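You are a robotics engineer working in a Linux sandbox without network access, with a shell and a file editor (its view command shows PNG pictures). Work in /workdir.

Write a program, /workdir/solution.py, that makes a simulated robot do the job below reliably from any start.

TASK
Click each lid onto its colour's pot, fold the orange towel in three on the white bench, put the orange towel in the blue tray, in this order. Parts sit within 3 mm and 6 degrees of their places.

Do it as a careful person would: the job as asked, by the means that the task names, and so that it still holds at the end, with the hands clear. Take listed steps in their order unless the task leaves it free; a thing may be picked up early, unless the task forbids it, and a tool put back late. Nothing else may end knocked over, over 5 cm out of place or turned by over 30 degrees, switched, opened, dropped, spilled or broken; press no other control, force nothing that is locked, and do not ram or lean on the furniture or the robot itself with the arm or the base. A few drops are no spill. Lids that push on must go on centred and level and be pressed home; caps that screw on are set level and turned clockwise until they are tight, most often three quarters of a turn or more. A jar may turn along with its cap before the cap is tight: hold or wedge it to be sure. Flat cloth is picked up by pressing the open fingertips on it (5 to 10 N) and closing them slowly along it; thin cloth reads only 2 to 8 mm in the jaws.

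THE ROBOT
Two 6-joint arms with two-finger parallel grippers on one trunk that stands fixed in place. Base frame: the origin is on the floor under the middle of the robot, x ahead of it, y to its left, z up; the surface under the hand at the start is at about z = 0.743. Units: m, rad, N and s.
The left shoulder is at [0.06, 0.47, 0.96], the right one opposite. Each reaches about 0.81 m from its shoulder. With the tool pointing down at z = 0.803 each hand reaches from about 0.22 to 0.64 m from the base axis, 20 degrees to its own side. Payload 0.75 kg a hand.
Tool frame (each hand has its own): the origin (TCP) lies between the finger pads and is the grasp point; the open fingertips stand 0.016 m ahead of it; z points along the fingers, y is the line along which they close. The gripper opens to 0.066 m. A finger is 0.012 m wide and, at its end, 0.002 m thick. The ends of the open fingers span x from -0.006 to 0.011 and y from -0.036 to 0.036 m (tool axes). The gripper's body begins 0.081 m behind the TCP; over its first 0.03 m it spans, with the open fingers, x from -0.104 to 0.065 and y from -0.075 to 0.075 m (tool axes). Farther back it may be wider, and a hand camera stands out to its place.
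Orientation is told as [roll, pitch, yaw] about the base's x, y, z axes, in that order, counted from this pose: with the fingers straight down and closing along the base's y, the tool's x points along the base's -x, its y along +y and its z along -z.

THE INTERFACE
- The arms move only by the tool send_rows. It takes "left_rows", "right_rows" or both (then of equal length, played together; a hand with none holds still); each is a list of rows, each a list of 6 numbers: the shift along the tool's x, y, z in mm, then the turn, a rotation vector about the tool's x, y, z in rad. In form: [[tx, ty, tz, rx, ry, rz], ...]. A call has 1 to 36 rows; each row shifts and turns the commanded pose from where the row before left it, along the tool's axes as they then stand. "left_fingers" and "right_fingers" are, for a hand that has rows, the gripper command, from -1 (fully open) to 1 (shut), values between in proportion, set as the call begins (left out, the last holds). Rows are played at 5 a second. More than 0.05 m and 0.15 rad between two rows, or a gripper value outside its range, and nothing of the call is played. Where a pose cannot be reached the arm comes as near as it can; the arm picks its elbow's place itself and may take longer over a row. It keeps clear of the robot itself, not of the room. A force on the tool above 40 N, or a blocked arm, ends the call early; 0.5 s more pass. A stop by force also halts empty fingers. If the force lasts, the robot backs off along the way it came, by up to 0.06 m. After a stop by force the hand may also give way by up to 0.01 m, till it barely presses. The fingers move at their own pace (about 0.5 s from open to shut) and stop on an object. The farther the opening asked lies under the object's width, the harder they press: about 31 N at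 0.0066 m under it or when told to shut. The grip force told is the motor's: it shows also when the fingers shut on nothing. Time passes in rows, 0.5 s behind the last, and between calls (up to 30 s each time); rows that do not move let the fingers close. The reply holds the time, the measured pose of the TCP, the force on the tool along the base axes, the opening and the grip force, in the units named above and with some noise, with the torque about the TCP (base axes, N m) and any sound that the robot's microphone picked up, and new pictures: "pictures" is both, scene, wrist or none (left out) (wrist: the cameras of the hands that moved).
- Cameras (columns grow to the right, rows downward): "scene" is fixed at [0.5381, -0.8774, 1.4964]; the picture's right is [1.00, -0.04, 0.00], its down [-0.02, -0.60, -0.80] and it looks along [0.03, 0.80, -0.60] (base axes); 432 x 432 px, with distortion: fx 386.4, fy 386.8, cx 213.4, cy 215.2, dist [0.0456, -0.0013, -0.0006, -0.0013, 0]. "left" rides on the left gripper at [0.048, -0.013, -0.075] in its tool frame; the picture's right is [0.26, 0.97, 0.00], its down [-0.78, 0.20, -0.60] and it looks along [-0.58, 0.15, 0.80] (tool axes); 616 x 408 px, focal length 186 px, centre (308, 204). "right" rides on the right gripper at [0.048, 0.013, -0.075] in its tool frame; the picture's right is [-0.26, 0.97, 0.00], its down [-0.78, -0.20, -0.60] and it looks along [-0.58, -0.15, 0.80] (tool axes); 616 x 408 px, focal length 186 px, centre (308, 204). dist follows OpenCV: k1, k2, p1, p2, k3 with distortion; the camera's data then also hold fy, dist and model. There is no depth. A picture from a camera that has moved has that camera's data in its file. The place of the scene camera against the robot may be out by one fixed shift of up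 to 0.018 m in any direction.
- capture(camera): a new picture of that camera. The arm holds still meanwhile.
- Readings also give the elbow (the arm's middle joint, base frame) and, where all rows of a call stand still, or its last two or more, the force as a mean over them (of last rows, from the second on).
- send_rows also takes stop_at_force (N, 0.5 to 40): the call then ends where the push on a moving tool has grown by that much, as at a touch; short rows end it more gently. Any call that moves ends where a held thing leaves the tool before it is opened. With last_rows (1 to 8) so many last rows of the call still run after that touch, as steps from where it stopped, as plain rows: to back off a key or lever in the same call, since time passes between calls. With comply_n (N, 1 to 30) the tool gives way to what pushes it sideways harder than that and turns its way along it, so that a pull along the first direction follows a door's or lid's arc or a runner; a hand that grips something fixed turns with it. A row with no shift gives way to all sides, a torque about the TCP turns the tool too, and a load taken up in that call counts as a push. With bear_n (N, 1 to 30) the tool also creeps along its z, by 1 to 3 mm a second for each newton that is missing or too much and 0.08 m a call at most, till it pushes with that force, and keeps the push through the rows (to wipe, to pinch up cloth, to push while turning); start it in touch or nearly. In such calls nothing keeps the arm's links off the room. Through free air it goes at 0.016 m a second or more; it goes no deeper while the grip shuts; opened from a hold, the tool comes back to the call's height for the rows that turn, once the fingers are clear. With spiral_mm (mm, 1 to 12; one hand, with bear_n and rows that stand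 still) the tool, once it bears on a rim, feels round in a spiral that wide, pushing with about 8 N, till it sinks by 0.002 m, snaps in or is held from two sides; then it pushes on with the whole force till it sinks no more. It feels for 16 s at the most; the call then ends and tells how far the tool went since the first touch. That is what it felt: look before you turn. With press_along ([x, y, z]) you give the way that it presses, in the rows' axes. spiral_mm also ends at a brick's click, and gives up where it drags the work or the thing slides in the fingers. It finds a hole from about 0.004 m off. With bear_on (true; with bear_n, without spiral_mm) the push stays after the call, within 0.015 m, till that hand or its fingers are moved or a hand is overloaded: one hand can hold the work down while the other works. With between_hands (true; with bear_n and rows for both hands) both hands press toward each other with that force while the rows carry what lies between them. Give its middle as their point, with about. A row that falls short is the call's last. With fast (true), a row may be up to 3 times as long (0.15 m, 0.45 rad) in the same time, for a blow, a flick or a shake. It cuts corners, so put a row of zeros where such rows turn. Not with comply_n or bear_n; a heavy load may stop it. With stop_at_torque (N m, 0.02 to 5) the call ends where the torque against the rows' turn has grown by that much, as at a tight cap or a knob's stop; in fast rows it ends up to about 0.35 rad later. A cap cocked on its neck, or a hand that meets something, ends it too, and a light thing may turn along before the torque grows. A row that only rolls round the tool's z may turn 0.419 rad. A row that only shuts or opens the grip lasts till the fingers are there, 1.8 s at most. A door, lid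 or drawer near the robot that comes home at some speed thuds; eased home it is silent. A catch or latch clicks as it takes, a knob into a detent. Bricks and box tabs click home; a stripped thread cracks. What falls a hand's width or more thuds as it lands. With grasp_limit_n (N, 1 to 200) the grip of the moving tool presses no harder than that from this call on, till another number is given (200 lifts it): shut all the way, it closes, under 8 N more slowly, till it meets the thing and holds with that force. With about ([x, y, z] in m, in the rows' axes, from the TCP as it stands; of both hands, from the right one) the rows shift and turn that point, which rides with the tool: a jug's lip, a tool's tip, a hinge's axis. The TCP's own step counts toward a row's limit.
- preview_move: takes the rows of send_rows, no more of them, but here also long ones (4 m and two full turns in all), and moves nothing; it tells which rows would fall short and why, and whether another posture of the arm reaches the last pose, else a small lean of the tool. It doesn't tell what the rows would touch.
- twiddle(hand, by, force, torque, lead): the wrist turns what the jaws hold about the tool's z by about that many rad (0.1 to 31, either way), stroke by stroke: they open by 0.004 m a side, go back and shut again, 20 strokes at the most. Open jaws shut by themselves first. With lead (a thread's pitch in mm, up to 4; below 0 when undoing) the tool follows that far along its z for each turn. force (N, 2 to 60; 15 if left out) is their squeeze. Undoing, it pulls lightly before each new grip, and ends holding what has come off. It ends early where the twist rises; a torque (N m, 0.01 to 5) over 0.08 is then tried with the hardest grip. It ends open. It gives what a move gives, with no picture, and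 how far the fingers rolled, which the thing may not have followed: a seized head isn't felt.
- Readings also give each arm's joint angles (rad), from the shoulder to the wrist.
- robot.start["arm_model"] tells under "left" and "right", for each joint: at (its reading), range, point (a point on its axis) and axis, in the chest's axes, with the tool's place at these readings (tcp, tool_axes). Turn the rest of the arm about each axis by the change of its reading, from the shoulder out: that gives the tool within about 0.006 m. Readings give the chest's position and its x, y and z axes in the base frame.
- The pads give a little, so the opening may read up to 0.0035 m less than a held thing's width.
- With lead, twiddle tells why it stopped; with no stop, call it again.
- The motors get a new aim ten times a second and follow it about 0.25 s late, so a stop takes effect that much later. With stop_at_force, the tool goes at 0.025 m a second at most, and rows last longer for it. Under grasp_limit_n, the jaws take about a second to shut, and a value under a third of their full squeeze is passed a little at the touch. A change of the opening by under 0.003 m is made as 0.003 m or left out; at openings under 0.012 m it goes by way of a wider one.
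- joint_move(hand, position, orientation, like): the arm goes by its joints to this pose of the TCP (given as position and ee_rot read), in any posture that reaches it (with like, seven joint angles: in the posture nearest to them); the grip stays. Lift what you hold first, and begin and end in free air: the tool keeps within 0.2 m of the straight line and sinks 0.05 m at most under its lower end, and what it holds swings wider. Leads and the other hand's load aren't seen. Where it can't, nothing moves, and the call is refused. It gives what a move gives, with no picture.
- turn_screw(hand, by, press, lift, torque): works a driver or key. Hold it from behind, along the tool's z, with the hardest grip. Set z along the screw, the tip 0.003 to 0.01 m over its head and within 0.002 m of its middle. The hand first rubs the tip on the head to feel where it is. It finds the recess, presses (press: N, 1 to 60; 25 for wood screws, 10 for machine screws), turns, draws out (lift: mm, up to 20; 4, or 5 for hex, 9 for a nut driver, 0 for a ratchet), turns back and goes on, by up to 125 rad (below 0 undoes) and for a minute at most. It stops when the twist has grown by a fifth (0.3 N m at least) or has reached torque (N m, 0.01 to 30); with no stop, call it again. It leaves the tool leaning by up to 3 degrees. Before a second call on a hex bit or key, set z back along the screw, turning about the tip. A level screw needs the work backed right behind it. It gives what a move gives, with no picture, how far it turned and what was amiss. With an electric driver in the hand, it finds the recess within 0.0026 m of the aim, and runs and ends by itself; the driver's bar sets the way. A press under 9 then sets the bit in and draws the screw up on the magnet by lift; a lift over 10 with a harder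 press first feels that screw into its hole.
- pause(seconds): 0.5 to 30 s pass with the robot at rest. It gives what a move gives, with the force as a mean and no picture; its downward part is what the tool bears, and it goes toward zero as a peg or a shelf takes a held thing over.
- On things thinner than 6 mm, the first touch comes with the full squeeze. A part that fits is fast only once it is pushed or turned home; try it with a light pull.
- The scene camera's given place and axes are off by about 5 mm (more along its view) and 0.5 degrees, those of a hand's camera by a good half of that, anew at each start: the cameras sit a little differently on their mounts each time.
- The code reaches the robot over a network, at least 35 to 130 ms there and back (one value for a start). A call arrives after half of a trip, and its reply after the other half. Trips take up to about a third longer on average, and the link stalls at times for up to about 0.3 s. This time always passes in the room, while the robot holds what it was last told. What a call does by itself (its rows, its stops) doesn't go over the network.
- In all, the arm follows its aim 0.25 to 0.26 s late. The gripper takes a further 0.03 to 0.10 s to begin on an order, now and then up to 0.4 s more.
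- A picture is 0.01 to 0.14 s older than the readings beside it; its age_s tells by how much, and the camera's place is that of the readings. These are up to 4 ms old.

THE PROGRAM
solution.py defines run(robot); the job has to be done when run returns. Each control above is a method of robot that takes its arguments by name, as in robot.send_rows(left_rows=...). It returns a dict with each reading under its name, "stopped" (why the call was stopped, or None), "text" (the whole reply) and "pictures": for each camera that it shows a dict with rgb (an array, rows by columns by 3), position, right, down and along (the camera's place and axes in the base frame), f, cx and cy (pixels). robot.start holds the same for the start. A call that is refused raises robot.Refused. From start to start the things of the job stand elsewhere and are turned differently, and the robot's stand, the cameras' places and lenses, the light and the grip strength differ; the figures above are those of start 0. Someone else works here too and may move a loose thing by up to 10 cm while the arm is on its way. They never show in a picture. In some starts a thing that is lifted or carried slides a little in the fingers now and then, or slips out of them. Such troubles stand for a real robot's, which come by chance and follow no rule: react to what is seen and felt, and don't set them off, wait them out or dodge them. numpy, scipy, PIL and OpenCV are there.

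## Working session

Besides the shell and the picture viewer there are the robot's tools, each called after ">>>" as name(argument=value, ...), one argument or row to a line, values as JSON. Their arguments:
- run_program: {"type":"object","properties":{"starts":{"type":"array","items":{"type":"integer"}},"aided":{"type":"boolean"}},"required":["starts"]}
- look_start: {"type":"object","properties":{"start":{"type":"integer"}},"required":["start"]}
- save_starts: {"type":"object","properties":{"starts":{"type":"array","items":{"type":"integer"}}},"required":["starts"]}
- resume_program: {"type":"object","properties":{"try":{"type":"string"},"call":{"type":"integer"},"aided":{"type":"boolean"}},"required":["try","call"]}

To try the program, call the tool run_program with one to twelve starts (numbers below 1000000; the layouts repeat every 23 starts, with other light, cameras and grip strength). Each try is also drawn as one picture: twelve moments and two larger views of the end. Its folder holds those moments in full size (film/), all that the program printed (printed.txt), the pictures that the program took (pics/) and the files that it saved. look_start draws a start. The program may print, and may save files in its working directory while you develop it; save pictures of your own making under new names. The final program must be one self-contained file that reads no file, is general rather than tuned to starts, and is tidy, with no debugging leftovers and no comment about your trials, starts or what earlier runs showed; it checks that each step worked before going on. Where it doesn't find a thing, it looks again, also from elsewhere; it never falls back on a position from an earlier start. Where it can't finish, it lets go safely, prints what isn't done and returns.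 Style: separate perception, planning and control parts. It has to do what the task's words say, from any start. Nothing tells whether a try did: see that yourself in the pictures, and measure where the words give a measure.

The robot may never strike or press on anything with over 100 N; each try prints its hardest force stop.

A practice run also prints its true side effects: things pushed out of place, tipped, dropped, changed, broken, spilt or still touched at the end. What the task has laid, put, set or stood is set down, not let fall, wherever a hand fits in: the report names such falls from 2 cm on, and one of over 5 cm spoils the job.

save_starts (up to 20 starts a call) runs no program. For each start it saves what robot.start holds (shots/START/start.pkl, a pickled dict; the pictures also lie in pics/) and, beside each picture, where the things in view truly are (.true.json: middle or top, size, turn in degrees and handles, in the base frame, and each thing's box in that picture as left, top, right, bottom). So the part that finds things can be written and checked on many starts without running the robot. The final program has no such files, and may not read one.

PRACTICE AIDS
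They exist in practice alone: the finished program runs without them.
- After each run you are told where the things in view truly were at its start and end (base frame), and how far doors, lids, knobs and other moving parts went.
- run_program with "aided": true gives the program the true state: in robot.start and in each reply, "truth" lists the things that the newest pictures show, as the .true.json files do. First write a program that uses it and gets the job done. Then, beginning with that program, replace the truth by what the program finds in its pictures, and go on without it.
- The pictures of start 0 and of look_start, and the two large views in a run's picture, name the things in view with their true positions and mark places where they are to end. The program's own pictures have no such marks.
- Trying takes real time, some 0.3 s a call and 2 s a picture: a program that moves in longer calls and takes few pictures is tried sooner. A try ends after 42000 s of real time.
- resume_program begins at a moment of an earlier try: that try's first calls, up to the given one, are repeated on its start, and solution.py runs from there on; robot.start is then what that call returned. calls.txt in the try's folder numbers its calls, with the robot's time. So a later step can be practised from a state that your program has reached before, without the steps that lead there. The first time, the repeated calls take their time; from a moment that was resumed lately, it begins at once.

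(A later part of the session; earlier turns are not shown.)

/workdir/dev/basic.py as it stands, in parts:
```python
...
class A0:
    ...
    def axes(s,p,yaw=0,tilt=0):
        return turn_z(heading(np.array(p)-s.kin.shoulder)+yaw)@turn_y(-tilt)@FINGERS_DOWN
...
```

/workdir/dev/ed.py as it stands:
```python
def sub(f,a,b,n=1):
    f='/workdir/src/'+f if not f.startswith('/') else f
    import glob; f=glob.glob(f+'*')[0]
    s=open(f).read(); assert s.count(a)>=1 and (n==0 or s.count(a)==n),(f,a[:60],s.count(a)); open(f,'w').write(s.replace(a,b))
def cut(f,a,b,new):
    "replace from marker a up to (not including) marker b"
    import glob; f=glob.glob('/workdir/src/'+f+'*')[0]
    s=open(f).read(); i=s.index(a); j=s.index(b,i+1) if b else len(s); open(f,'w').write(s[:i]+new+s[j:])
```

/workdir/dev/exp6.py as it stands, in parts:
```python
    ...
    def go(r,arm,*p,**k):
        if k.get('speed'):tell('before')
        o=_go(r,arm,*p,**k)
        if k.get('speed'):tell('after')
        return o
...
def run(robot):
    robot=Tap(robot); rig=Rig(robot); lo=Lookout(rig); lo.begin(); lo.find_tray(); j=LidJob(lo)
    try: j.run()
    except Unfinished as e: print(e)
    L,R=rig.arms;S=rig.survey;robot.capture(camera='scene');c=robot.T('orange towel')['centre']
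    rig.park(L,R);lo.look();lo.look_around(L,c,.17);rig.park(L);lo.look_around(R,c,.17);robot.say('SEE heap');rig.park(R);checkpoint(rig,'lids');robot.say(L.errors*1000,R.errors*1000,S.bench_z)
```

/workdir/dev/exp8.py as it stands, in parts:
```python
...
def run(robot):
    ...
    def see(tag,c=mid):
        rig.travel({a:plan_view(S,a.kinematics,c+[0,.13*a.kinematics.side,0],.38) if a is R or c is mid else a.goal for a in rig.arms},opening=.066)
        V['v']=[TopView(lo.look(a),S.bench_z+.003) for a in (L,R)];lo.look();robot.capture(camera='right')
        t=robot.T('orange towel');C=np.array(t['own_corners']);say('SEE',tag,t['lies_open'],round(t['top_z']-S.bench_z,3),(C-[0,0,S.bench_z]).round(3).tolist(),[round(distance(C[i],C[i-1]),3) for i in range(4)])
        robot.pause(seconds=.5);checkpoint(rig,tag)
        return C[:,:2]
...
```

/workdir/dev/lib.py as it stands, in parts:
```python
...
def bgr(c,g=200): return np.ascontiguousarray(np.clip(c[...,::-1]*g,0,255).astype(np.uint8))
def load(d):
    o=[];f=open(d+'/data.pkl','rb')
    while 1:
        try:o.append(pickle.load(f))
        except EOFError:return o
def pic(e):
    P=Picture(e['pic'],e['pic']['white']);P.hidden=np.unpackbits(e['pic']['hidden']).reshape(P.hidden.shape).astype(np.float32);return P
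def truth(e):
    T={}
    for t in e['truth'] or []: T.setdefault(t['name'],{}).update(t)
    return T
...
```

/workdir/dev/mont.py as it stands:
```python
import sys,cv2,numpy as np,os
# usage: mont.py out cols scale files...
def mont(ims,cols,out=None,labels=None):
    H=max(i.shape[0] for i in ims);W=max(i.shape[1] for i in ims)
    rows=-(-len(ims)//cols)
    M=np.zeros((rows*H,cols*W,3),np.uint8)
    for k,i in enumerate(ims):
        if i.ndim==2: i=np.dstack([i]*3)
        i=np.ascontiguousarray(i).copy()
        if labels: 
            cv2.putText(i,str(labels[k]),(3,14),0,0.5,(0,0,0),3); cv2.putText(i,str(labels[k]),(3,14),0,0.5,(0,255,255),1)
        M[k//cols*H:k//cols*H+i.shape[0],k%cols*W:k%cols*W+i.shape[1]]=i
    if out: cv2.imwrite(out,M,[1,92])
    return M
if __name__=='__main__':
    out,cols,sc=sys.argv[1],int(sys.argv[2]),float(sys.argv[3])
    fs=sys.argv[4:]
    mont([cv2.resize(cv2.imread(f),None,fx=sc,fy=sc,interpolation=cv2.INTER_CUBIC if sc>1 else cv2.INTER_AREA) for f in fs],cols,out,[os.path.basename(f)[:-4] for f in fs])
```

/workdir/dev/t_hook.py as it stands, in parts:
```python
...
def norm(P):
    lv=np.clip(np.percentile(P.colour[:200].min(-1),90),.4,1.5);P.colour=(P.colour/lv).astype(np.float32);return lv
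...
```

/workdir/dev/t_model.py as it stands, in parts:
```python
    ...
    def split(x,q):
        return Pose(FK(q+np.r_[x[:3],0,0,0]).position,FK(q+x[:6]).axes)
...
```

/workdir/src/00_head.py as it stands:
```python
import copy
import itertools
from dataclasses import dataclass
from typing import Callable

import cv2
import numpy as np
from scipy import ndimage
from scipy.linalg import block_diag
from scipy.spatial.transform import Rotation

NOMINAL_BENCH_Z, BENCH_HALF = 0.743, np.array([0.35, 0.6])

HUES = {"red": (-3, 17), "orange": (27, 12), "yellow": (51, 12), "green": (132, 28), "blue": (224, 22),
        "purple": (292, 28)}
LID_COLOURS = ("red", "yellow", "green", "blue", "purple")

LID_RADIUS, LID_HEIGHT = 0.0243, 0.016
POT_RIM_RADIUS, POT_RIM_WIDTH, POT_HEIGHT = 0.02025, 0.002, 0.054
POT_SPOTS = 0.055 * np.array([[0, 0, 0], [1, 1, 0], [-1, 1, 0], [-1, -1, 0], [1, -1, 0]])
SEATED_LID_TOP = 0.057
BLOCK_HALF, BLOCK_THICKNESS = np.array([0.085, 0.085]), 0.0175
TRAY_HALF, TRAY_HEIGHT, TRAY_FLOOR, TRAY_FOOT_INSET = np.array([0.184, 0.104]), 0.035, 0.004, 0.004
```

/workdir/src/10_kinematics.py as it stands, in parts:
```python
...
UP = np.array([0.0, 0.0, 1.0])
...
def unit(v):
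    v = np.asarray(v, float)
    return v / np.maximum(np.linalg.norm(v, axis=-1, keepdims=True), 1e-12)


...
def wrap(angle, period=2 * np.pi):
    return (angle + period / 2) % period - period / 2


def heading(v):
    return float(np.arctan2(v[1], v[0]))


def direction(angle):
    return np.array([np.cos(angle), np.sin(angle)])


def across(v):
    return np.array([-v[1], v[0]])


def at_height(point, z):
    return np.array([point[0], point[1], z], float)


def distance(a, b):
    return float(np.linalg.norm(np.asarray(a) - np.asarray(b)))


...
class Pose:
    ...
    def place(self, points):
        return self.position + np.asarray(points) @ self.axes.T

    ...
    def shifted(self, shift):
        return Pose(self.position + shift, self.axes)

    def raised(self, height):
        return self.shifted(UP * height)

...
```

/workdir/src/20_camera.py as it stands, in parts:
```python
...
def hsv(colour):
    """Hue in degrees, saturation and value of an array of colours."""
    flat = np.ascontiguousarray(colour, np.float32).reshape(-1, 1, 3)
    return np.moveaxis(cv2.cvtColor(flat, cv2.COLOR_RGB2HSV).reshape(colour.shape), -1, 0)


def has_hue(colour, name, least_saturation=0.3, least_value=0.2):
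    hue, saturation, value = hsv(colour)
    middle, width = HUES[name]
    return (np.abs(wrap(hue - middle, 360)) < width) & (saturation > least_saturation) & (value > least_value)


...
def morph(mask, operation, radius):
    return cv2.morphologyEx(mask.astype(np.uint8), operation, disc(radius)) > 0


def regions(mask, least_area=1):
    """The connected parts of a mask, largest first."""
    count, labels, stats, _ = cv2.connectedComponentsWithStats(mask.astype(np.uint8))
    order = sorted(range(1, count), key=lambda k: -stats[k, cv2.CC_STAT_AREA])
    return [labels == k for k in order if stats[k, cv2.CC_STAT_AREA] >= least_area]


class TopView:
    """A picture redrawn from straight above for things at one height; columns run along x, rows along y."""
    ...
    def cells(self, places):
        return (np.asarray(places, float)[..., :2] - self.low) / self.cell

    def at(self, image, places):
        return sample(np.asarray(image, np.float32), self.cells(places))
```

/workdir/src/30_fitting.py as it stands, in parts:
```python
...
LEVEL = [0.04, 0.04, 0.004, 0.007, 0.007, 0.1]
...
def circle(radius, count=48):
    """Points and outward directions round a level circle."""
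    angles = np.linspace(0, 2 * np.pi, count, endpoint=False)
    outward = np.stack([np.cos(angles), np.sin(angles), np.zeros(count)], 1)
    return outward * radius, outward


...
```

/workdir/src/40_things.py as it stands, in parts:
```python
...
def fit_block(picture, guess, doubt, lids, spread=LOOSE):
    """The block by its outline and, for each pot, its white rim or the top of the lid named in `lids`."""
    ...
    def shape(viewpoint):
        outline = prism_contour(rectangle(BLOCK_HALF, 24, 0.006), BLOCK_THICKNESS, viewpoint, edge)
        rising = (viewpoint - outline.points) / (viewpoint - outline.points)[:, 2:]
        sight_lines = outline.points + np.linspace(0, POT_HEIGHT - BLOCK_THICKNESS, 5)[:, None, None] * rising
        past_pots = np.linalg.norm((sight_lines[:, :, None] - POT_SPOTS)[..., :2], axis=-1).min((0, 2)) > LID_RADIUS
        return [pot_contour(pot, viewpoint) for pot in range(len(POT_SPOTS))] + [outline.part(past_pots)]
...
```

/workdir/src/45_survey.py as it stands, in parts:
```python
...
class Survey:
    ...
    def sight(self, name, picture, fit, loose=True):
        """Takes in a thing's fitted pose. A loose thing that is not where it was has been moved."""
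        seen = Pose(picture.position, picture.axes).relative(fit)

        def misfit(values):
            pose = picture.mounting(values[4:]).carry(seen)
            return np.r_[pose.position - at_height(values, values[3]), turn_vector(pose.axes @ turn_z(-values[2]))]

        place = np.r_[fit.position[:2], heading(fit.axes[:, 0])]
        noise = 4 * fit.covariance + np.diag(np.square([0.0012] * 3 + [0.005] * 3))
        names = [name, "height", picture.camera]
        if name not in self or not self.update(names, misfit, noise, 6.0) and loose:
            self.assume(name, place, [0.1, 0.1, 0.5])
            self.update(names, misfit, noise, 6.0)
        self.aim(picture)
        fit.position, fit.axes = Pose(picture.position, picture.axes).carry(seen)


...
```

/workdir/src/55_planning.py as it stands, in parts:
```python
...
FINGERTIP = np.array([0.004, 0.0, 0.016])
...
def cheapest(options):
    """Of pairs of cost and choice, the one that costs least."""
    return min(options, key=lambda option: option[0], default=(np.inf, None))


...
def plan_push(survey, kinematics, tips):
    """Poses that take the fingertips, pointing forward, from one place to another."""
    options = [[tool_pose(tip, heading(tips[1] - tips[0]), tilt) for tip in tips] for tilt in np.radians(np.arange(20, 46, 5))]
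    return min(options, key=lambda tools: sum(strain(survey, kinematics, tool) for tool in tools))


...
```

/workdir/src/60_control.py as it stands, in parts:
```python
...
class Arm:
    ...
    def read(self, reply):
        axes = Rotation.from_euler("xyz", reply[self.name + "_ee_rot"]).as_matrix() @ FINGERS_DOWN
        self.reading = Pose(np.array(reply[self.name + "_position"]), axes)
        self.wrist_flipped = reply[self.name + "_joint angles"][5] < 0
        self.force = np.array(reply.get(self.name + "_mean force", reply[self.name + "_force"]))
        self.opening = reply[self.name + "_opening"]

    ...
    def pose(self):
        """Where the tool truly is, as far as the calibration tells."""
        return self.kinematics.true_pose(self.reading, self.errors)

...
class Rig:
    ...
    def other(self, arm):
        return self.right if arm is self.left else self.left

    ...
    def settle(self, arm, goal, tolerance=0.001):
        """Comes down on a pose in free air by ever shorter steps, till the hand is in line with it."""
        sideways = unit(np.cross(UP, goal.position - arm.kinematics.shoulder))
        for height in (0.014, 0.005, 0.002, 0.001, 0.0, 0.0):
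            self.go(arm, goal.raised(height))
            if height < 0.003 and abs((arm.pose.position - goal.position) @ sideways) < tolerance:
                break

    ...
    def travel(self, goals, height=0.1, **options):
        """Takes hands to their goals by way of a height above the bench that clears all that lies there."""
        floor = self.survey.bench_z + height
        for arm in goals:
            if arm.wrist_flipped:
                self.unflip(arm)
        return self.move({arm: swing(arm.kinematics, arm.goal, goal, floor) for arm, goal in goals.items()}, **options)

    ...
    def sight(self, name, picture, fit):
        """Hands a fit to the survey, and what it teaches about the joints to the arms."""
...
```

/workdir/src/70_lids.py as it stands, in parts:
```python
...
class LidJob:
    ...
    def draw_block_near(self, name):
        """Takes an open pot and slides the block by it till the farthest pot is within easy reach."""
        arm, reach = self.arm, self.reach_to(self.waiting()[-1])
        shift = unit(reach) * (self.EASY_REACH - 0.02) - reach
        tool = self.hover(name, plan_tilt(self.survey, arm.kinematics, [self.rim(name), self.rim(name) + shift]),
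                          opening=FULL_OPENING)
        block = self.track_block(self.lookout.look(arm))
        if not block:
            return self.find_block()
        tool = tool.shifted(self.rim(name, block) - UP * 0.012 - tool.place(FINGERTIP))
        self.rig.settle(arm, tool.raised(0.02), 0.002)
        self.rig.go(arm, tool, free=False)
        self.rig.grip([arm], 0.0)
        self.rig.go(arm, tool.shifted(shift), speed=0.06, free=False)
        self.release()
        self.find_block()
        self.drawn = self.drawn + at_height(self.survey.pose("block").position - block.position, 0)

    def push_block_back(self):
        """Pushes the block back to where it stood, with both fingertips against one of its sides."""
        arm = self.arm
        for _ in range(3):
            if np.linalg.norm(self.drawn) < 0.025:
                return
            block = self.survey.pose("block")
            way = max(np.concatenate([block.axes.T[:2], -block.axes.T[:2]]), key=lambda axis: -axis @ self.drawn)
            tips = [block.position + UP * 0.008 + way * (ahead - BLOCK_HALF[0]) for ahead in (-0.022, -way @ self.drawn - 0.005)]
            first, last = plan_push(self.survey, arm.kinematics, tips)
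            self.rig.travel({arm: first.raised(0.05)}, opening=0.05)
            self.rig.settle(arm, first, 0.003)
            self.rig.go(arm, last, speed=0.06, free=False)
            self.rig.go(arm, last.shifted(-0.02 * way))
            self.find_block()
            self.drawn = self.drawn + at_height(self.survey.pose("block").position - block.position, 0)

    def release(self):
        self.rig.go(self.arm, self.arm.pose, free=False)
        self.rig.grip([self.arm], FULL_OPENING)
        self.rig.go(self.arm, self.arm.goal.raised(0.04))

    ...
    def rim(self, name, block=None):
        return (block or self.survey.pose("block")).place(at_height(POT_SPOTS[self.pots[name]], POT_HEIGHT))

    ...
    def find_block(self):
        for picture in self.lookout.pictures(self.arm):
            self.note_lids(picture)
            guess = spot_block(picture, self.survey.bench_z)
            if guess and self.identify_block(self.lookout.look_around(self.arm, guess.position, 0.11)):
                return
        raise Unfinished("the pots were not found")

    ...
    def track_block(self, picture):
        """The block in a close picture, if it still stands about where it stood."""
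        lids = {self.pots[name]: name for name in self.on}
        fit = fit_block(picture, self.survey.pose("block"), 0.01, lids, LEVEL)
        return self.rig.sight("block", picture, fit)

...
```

View /workdir/view/a.jpg

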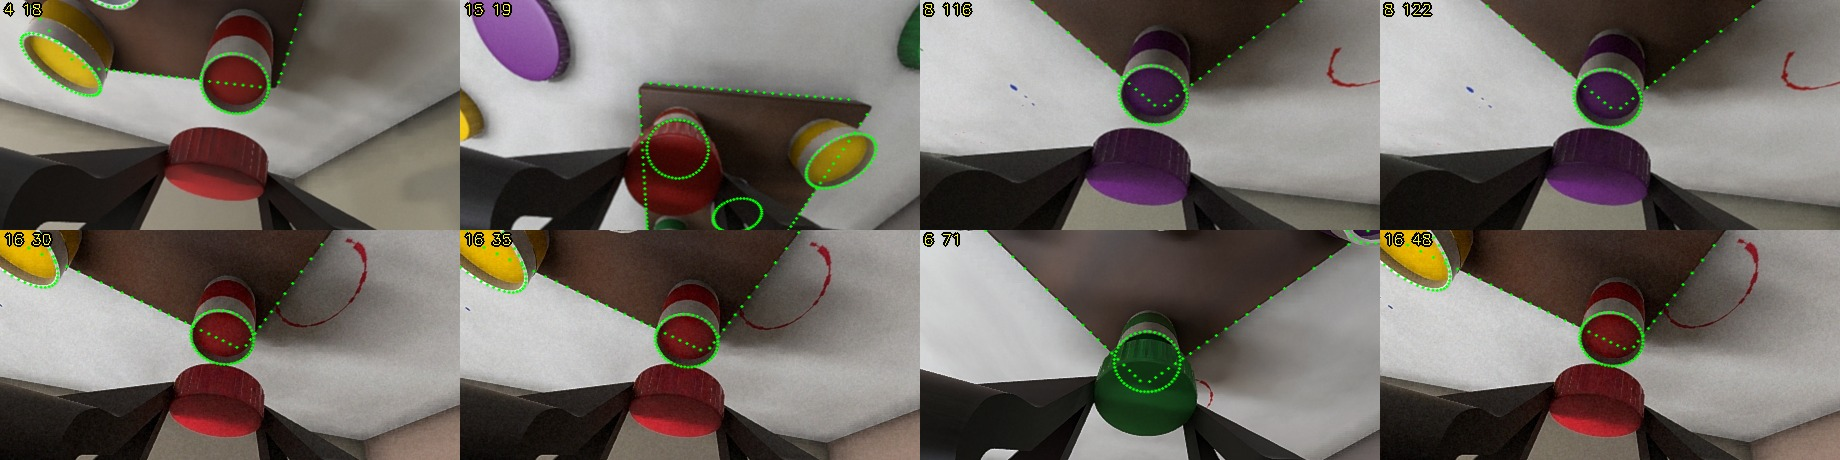

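```bash
cd /workdir; for s in 27 30 33 23 36 37 41 44; do tail -1 runs/017_start$s/log.txt | sed 's/\.[0-9]\{1,4\} *\([] ]\)/\1/g; s/  */ /g' | cut -c1-120; done; grep "> hook" runs/017_start36/log.txt; cd dev; cat > t.py <<'E'
from lib import *
D=load('../runs/017_start36')
for e in D:
    T=truth(e);b=T.get('paint pot block')
    if b and 80<e['n']<150: print(e['n'],b['centre'],b['yaw'],e['pose'][0],end=' | ')
D={e['n']:e for e in D}
cv2.imwrite('../view/a.jpg',np.hstack([bgr(pic(D[n]).colour) for n in (106,109)]))
E
python t.py
```

```text
#251 324s [ 8 -1 2 -20 -25 19 0 0 0] [ 13 -2 0 -45 -5 -44 -0 1 0] 0.7318416269612629
#224 286s [ -8 -0 -1 55 -39 -7 -3 4 1] [-3 -1 -1 -4 18 -2 2 -0 -1] 0.7432940729562625
#178 215s [ 38 9 -7 -124 24 6 5 1 2] [-16 -5 1 53 3 -49 1 -1 -0] 0.7329781276799027
#156 198s [ 17 1 -4 -31 -0 7 -2 1 -0] [ 24 1 -0 -69 10 14 3 2 1] 0.7356823590059763
#226 288s [ 8 -2 -17 -37 -15 -14 -7 -0 -3] [ -0 3 2 -23 -2 -22 1 1 4] 0.7335524540349417
#180 216s [-0 8 -4 -4 42 40 5 -0 2] [ 21 -2 2 -57 -20 56 -1 -0 -1] 0.738398044307644
#180 223s [ 10 4 -12 -47 -1 17 -5 -1 -2] [ 5 -0 2 -6 -5 47 2 -0 0] 0.7475669168774338
#150 193s [ 0 1 -1 -0 0 27 -0 0 0] [ 8 -1 -2 -33 -8 -42 -2 0 0] 0.7344588947503843
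#21 26s > hook green Pose[0.558 0.504 0.786] Pose[ 0.002 -0.     0.02 ]
#53 62s > hook purple Pose[0.558 0.394 0.786] Pose[ 0.004 -0.     0.022]
#74 88s > hook blue Pose[0.613 0.449 0.787] Pose[ 0.003 -0.     0.019]
#145 191s > hook yellow Pose[0.671 0.393 0.791] Pose[-0.001 -0.001  0.02 ]
#157 202s > hook yellow Pose[0.676 0.394 0.788] Pose[-0.002 -0.001  0.021]
#192 243s > hook red Pose[0.68  0.504 0.788] Pose[-0.    -0.001  0.021]
88 [0.618, 0.447, 0.76] 90.0 [0.644 0.447 0.866] | 98 [0.618, 0.447, 0.76] 90.0 [0.433 0.268 0.815] | 106 [0.618, 0.447, 0.76] 90.0 [0.689 0.505 0.868] | 107 [0.618, 0.447, 0.76] 90.0 [0.689 0.505 0.868] | Traceback (most recent call last):
  File "/workdir/dev/t.py", line 5, in <module>
    if b and 80<e['n']<150: print(e['n'],b['centre'],b['yaw'],e['pose'][0],end=' | ')
                                                              ~^^^^^^^^
KeyError: 'pose'
```

```bash
cd /workdir/dev; python - <<'E'
from ed import *
cut('70','    def push_block_back','    def release','''    def push_block_back(self):
        """Pushes the block back to where it stood, with the half-open fingers against its middle pot."""
        arm = self.arm
        for _ in range(3):
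            if np.linalg.norm(self.drawn) < 0.025:
                return
            block, way = self.survey.pose("block"), -unit(self.drawn)
            middle = block.position + UP * 0.035
            first, last = plan_push(self.survey, arm.kinematics, [middle - 0.03 * way, middle - 0.025 * way - self.drawn])
            self.rig.travel({arm: first.raised(0.05)}, opening=0.028)
            self.rig.settle(arm, first.raised(0.025), 0.002)
            self.rig.go(arm, first, last, speed=0.05, free=False)
            self.rig.go(arm, arm.pose.shifted(-0.004 * way), arm.pose.shifted(0.04 * UP - 0.015 * way))
            self.find_block()
            self.drawn = self.drawn + at_height(self.survey.pose("block").position - block.position, 0)

''')
sub('55','np.arange(20, 46, 5)','np.arange(20, 41, 4)')
sub('70','''        tool = tool.shifted(self.rim(name, block) - UP * 0.012 - tool.place(FINGERTIP))''','''        tool = tool.shifted(self.rim(name, block) - tool.place([0.006, 0, 0.001]))''')
sub('70','''        fit = fit_block(picture, self.survey.pose("block"), 0.01, lids, LEVEL)
        return self.rig.sight("block", picture, fit)''','''        fits = [fit_block(picture, self.survey.pose("block").shifted(shift), 0.006, lids, LEVEL)
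                for shift in [np.zeros(3), *circle(0.006, 6)[0]]]
        return self.rig.sight("block", picture, cheapest((-fit.support.sum(), fit) for fit in fits if fit)[1])''')
sub('45','''        if name not in self or not self.update''','''        if name in self and loose:
            self.covariance[self.slots[name], self.slots[name]] += np.square([0.003, 0.003, 0.015])
        if name not in self or not self.update''')
sub('45','A loose thing that is not where it was has been moved.','A loose thing may have been nudged, or moved right away.')
E
cat > t.py <<'E'
from lib import *
import re
ims=[]
for d in sorted(glob.glob('../runs/01[67]_start*')):
    D=load(d);e=[e for e in D if e['cam']=='right'][-1];t=truth(e)['orange towel'];c=np.array(t['centre'][:2]);z=min(p[2] for p in t['own_corners'])
    V=TopView(pic(e),z+.012,c-.17,c+.17,.0011);im=bgr(V.colour)
    for k,p in enumerate(t['own_corners']): q=tuple(V.cells(p).astype(int).tolist());cv2.circle(im,q,3,(255,0,0),-1);cv2.putText(im,'%d:%d'%(k,(p[2]-z)*1000),q,0,.4,(255,0,0))
    cv2.putText(im,d.split('start')[1],(3,14),0,.5,(0,0,0));ims.append(im)
ims+=[ims[0]*0]*2
cv2.imwrite('../view/a.jpg',np.vstack([np.hstack(ims[i*6:i*6+6]) for i in range(3)]))
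E
python t.py
```

```text
(no output)
```

View /workdir/view/a.jpg

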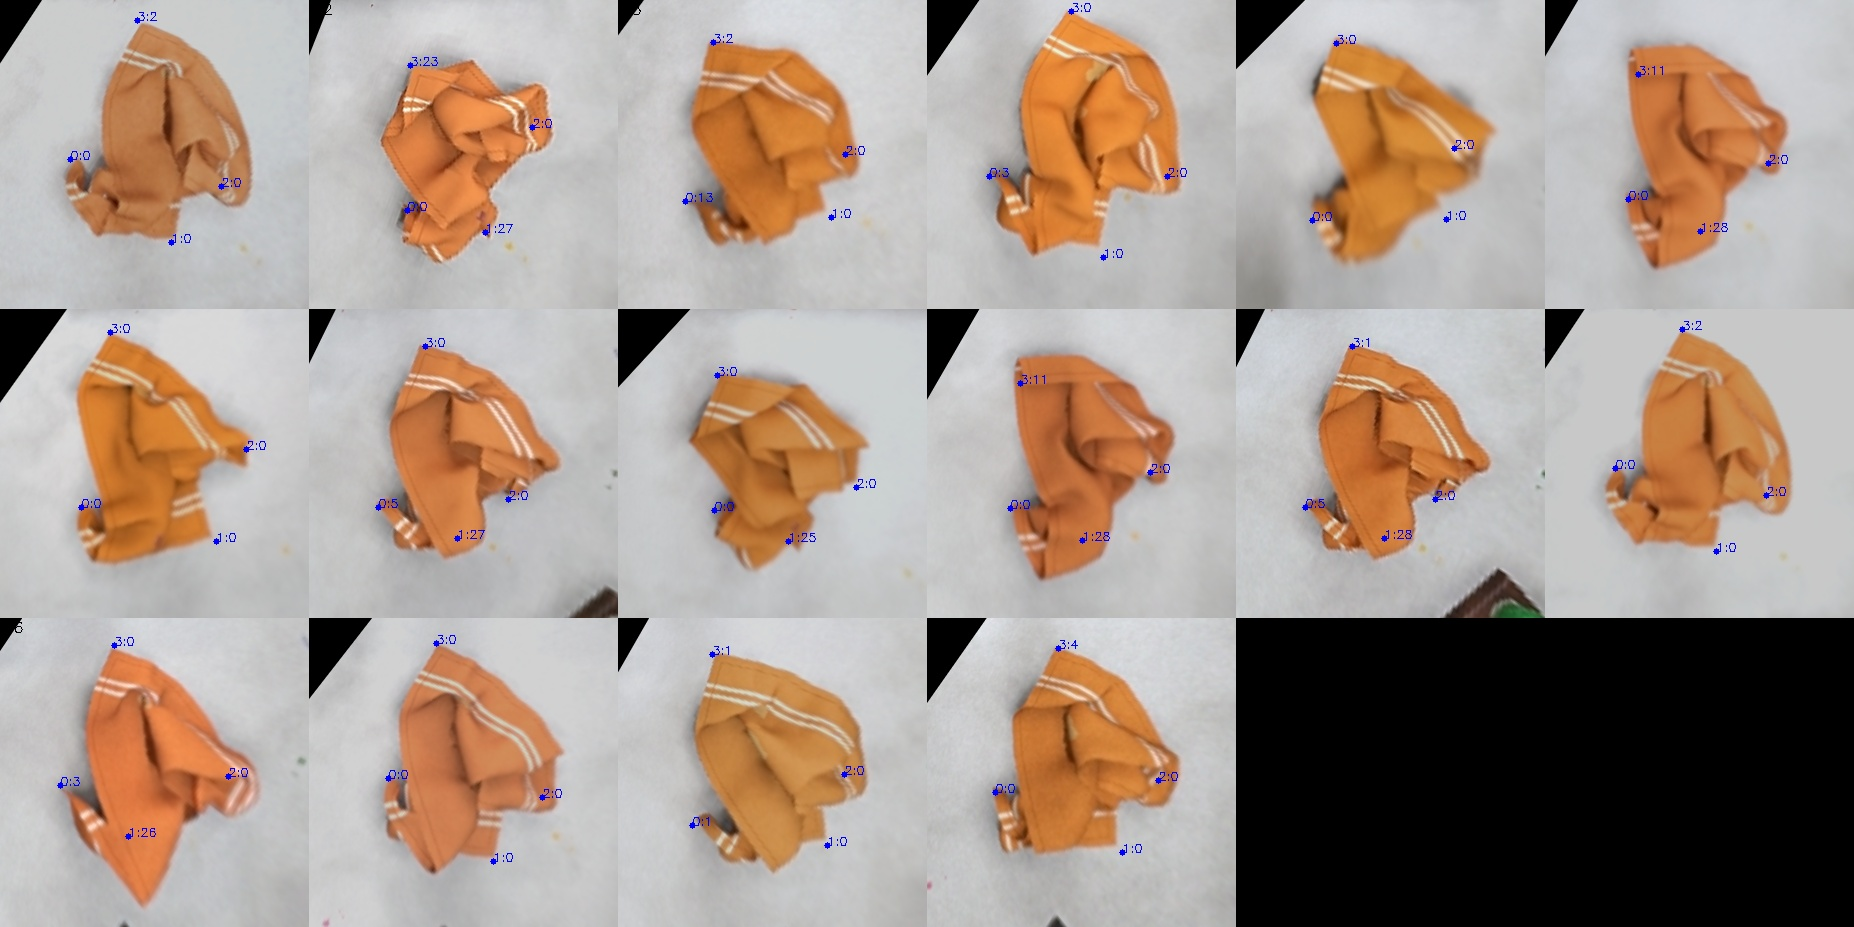

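```bash
cd /workdir; python - <<'E'
s=open('src/00_head.py').read().rstrip('\n')
s+='''
TOWEL_LENGTH, TOWEL_WIDTH, STRIPE_INSET = 0.38, 0.29, 0.033


'''
open('src/00_head.py','w').write(s)
E
cat > src/43_towel.py <<'E'
# ======================================================================================
# Perception: the towel
# ======================================================================================

@dataclass
class Hem:
    """A stretch of the outline that looks like one of the striped ends; the cloth lies to its left."""
    corners: np.ndarray
    inward: np.ndarray
    merit: float


@dataclass
class Sheet:
    """A rectangle of cloth; `along` is the way from one striped end toward the other."""
    centre: np.ndarray
    along: np.ndarray
    length: float
    width: float

    def point(self, ahead, aside):
        return self.centre + np.multiply.outer(ahead, self.along) + np.multiply.outer(aside, across(self.along))

    def corners(self, end):
        return self.point(end * self.length / 2, np.array([-0.5, 0.5]) * self.width)


class Towel:
    """The towel as one picture shows it: its outline, counter-clockwise, and its white stripes."""

    STEP, HEADINGS = 0.004, 12

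    def __init__(self, view, mask):
        self.view, self.mask = view, mask
        self.area = mask.sum() * view.cell ** 2
        self.centre = view.grid[mask].mean(0)
        self.whole = bool(view.seen[morph(mask, cv2.MORPH_DILATE, 2)].all())
        self.outline = self.trace()
        self.stripes = self.find_stripes()

    def trace(self):
        cells = max(cv2.findContours(self.mask.astype(np.uint8), cv2.RETR_EXTERNAL, cv2.CHAIN_APPROX_NONE)[0], key=len)
        points = self.view.place(cells[::int(np.sign(cv2.contourArea(cells, True))), 0])
        points = ndimage.gaussian_filter1d(points, 1.2, axis=0, mode="wrap")
        marks = np.cumsum(np.linalg.norm(points - np.roll(points, 1, 0), axis=1))
        wanted = np.linspace(0, marks[-1], round(marks[-1] / self.STEP), endpoint=False)
        return np.column_stack([np.interp(wanted, marks, values, period=marks[-1]) for values in points.T])

    def find_stripes(self):
        """For each heading, a map of how clearly a pale band runs that way."""
        saturation = hsv(self.view.colour)[1]
        pale = np.clip(0.92 - saturation / np.median(saturation[self.mask]), 0, 0.4) / 0.4
        pale = (pale * morph(self.mask, cv2.MORPH_ERODE, 0.004 / self.view.cell)).astype(np.float32)
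        x, y = np.meshgrid(*[np.arange(-16, 17) * self.view.cell] * 2)
        maps = []
        for c, s in map(direction, np.arange(self.HEADINGS) * np.pi / self.HEADINGS):
            window, aside = np.exp(-0.5 * ((c * x + s * y) / 0.009) ** 2), c * y - s * x
            bands = [window * (np.abs(aside - middle) < half) for middle, half in ((0, 0.007), (0.014, 0.004), (-0.014, 0.004))]
            band, *flanks = [cv2.filter2D(pale, -1, kernel / kernel.sum()) for kernel in bands]
            maps.append(band - np.maximum(*flanks))
        maps = np.array(maps)
        return np.clip((maps - np.maximum(np.roll(maps, self.HEADINGS // 2, 0), 0) - 0.04) / 0.12, 0, 1)

    def striped(self, places, ways):
        """How clearly stripes run the given ways at the given places."""
        index = np.round(np.arctan2(ways[..., 1], ways[..., 0]) / np.pi * self.HEADINGS).astype(int) % self.HEADINGS
        cells = np.clip(np.round(self.view.cells(places)).astype(int), 0, np.array(self.mask.shape[::-1]) - 1)
        return self.stripes[index, cells[..., 1], cells[..., 0]]

    def hems(self):
        """The stretches of the outline that run from corner to corner beside a stripe, the likeliest first."""
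        points, count = self.outline, len(self.outline)
        before, after = unit(points - np.roll(points, 6, 0)), unit(np.roll(points, -6, 0) - points)
        bend = np.arctan2(np.sum(across(before) * after, 1), np.sum(before * after, 1))
        tangent = unit(before + after)
        beside = np.max([self.striped(points + across(tangent) * depth, tangent) for depth in np.arange(0.008, 0.05, 0.003)], 0)
        corners = np.flatnonzero((bend == ndimage.maximum_filter1d(bend, 9, mode="wrap")) & (bend > 0.45))
        hems = []
        for ends in map(list, itertools.permutations(corners, 2)):
            stretch = (ends[0] + np.arange((ends[1] - ends[0]) % count)) % count
            length, chord = len(stretch) * self.STEP / TOWEL_WIDTH, distance(*points[ends]) / TOWEL_WIDTH
            if chord > 0.4 and length < 1.25:
                merit = (length * (beside[stretch].mean() - 0.35) + 0.8 * chord - 4 * max(length - 1.02, 0)
                         + 0.15 * np.minimum(bend[ends], 1.5).sum())
                hems.append(Hem(points[ends], across(tangent[ends]), float(merit)))
        return sorted(hems, key=lambda hem: -hem.merit)

    def sheet(self, about_along):
        """The rectangle that the outline's straight parts follow, with `along` nearest to the given way."""
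        points = self.outline
        tangent = unit(np.roll(points, -8, 0) - np.roll(points, 8, 0))
        angles = np.arctan2(tangent[:, 1], tangent[:, 0])
        angle = np.angle(np.exp(4j * angles).sum()) / 4
        angle += np.median(wrap(angles - angle, np.pi / 2))
        along = direction(heading(about_along) + wrap(angle - heading(about_along), np.pi / 2))
        normals = np.array([along, across(along), -along, -across(along)])
        sides = [np.median((points @ normal)[np.argsort(across(tangent) @ normal)[:len(points) // 9]]) for normal in normals]
        return Sheet(sides @ normals / 2, along, sides[0] + sides[2], sides[1] + sides[3])

    def nearest(self, places):
        """For each place, the nearest point of the outline."""
        return self.outline[np.linalg.norm(self.outline - places[:, None], axis=-1).argmin(1)]

    def raggedness(self, sheet):
        """How far the outline strays from a rectangle at most, or falls short of one of its corners."""
        local = np.abs((self.outline - sheet.centre) @ np.column_stack([sheet.along, across(sheet.along)]))
        corners = np.concatenate([sheet.corners(-1), sheet.corners(1)])
        return float(max(np.abs(np.max(local - [sheet.length / 2, sheet.width / 2], 1)).max(),
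                         np.linalg.norm(self.nearest(corners) - corners, axis=1).max()))

    def stripe_across(self, sheet, ahead, slack=0.02):
        """The share of a rectangle's width along which a stripe shows at about the given place."""
        places = sheet.point(ahead + np.linspace(-slack, slack, 15)[:, None], np.linspace(-0.47, 0.47, 48) * sheet.width)
        return float(np.mean(self.striped(places, across(sheet.along)).max(0) > 0.5))


def towel_mask(view, bench):
    """The largest orange patch on the bench, with its stripes and stains; None if there is none."""
    on_bench = np.all(np.abs((view.grid - bench.position[:2]) @ bench.axes[:2, :2]) < BENCH_HALF + 0.003, -1)
    orange = has_hue(view.colour, "orange", 0.4, 0.33) & view.seen & on_bench
    orange = morph(morph(orange, cv2.MORPH_OPEN, 0.002 / view.cell), cv2.MORPH_CLOSE, 0.008 / view.cell)
    patches = [patch for patch in regions(orange, 0.005 / view.cell ** 2) if np.median(view.colour[patch].max(-1)) > 0.5]
    return ndimage.binary_fill_holes(patches[0]) if patches else None


def see_towel(picture, bench, height=0.003):
    z = bench.position[2] + height
    view = TopView(picture, z, cell=0.004)
    mask = towel_mask(view, bench)
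    if mask is not None:
        view = TopView(picture, z, view.grid[mask].min(0) - 0.04, view.grid[mask].max(0) + 0.04, 0.0015)
        mask = towel_mask(view, bench)
    return None if mask is None else Towel(view, mask)


E
cd dev; python - <<'E'
from ed import *
sub('10','    return np.array([-v[1], v[0]])','    return np.stack([-v[..., 1], v[..., 0]], -1)')
E
cat >> lib.py <<'E'
def towel_image(t,size=300,tr=None,label='',half=None):
    V=t.view;half=half or np.abs(t.outline-t.centre).max()+.02;k=size/(2*half)
    g=np.stack(np.meshgrid(*[np.arange(size)]*2),-1)/k+t.centre-half;im=bgr(V.at(V.colour,g))
    px=lambda p:tuple(((np.asarray(p)[:2]-t.centre+half)*k).round().astype(int).tolist())
    for p in t.outline: cv2.circle(im,px(p),0,(0,0,0),-1)
    for p in tr or []: cv2.circle(im,px(p),2,(255,0,0),-1)
    cv2.putText(im,label,(2,11),0,.38,(0,0,0));return im,px
def sheet_of(ims,cols):
    ims=ims+[ims[0]*0]*(-len(ims)%cols);cv2.imwrite('/workdir/view/a.jpg',np.vstack([np.hstack(ims[i:i+cols]) for i in range(0,len(ims),cols)]))
E
cat > t_towel.py <<'E'
from lib import *
import re,os
if not os.path.exists('towels.pkl'):
    S=[]
    for d in sorted(glob.glob('../runs/01[67]_start*')): S.append((d.split('start')[1],[e for e in load(d) if e['cam']=='right'][-1]))
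    for d in sorted(glob.glob('../runs/013_start*')):
        D=load(d)
        for n,tag in re.findall(r'#(\d+) \d+s SEE (lay[123])',open(d+'/log.txt').read()):
            S.append((d.split('start')[1]+tag,[e for e in D if e['cam']=='right' and e['n']<=int(n)][-1]))
    pickle.dump(S,open('towels.pkl','wb'))
ims=[]
for name,e in pickle.load(open('towels.pkl','rb')):
    T=truth(e);tt=T['orange towel'];z=min(p[2] for p in tt['own_corners'])
    t=see_towel(pic(e),Pose(np.array([.585,0,z]),np.eye(3)));H=t.hems();sh=t.sheet(np.array([1.,0]))
    im,px=towel_image(t,230,tt['own_corners'],'%s %.2f/%.2f m%.2f r%.0f %d'%(name,t.area/.29/.38,tt['lies_open'],H[0].merit,t.raggedness(sh)*1000,t.whole))
    if tt['lies_open']>.9: print(name,round(sh.length,3),round(sh.width,3),[round(t.stripe_across(sh,s*(sh.length/2-.033)),2) for s in(-1,1)],end=' | ')
    for h,c in zip(H[:1],[(0,160,0)]):
        cv2.arrowedLine(im,px(h.corners[0]),px(h.corners[1]),c,1,tipLength=.04)
    ims.append(im)
sheet_of(ims[:40],8)
E
python t_towel.py
```

```text
1lay2 0.378 0.292 [0.94, 1.0] | 10lay3 0.372 0.281 [0.98, 0.98] | 11lay3 0.375 0.29 [0.9, 1.0] | 15lay3 0.346 0.291 [1.0, 0.12] | 16lay2 0.377 0.29 [0.98, 1.0] | 2lay2 0.374 0.285 [0.9, 1.0] | 2lay3 0.362 0.274 [1.0, 1.0] | 5lay2 0.377 0.286 [1.0, 1.0] | 6lay1 0.374 0.279 [0.96, 1.0] | 9lay3 0.377 0.289 [0.9, 1.0] | 
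```

```bash
cd /workdir && wc -l src/*.py dev/*.py && ls runs | tail -20
```

```text
    26 src/00_head.py
   166 src/10_kinematics.py
   138 src/20_camera.py
   151 src/30_fitting.py
   201 src/40_things.py
   135 src/43_towel.py
    87 src/45_survey.py
    98 src/55_planning.py
    91 src/57_cloth_planning.py
   219 src/60_control.py
    63 src/65_lookout.py
   245 src/70_lids.py
    32 src/75_hands.py
    39 dev/basic.py
    50 dev/blockgeo.py
     8 dev/ed.py
    42 dev/exp1.py
    14 dev/exp2.py
    38 dev/exp3.py
    56 dev/exp4.py
    10 dev/exp5.py
    23 dev/exp6.py
    40 dev/exp7.py
    69 dev/exp8.py
    21 dev/exp9.py
    19 dev/fing.py
    27 dev/fing2.py
    32 dev/fitkin.py
    29 dev/fric.py
    15 dev/hues.py
    40 dev/lib.py
    18 dev/mont.py
    26 dev/montage.py
     7 dev/plot.py
     7 dev/pv.py
    16 dev/stiff.py
    10 dev/t.py
     8 dev/t2.py
    15 dev/t_bench.py
    11 dev/t_bench2.py
    49 dev/t_cal.py
    15 dev/t_cal2.py
    22 dev/t_cal3.py
    28 dev/t_geo.py
    15 dev/t_hook.py
    33 dev/t_model.py
    27 dev/t_play.py
     8 dev/t_spot.py
    20 dev/t_towel.py
    12 dev/t_track.py
    18 dev/t_track2.py
    14 dev/t_tray.py
    10 dev/t_tw0.py
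    68 dev/trace.py
    12 dev/tv.py
  2693 total
014_start8
015_start15
015_start2
015_start5
016_start10
016_start12
016_start15
016_start19
016_start22
016_start4
016_start5
016_start7
017_start23
017_start27
017_start30
017_start33
017_start36
017_start37
017_start41
017_start44
```

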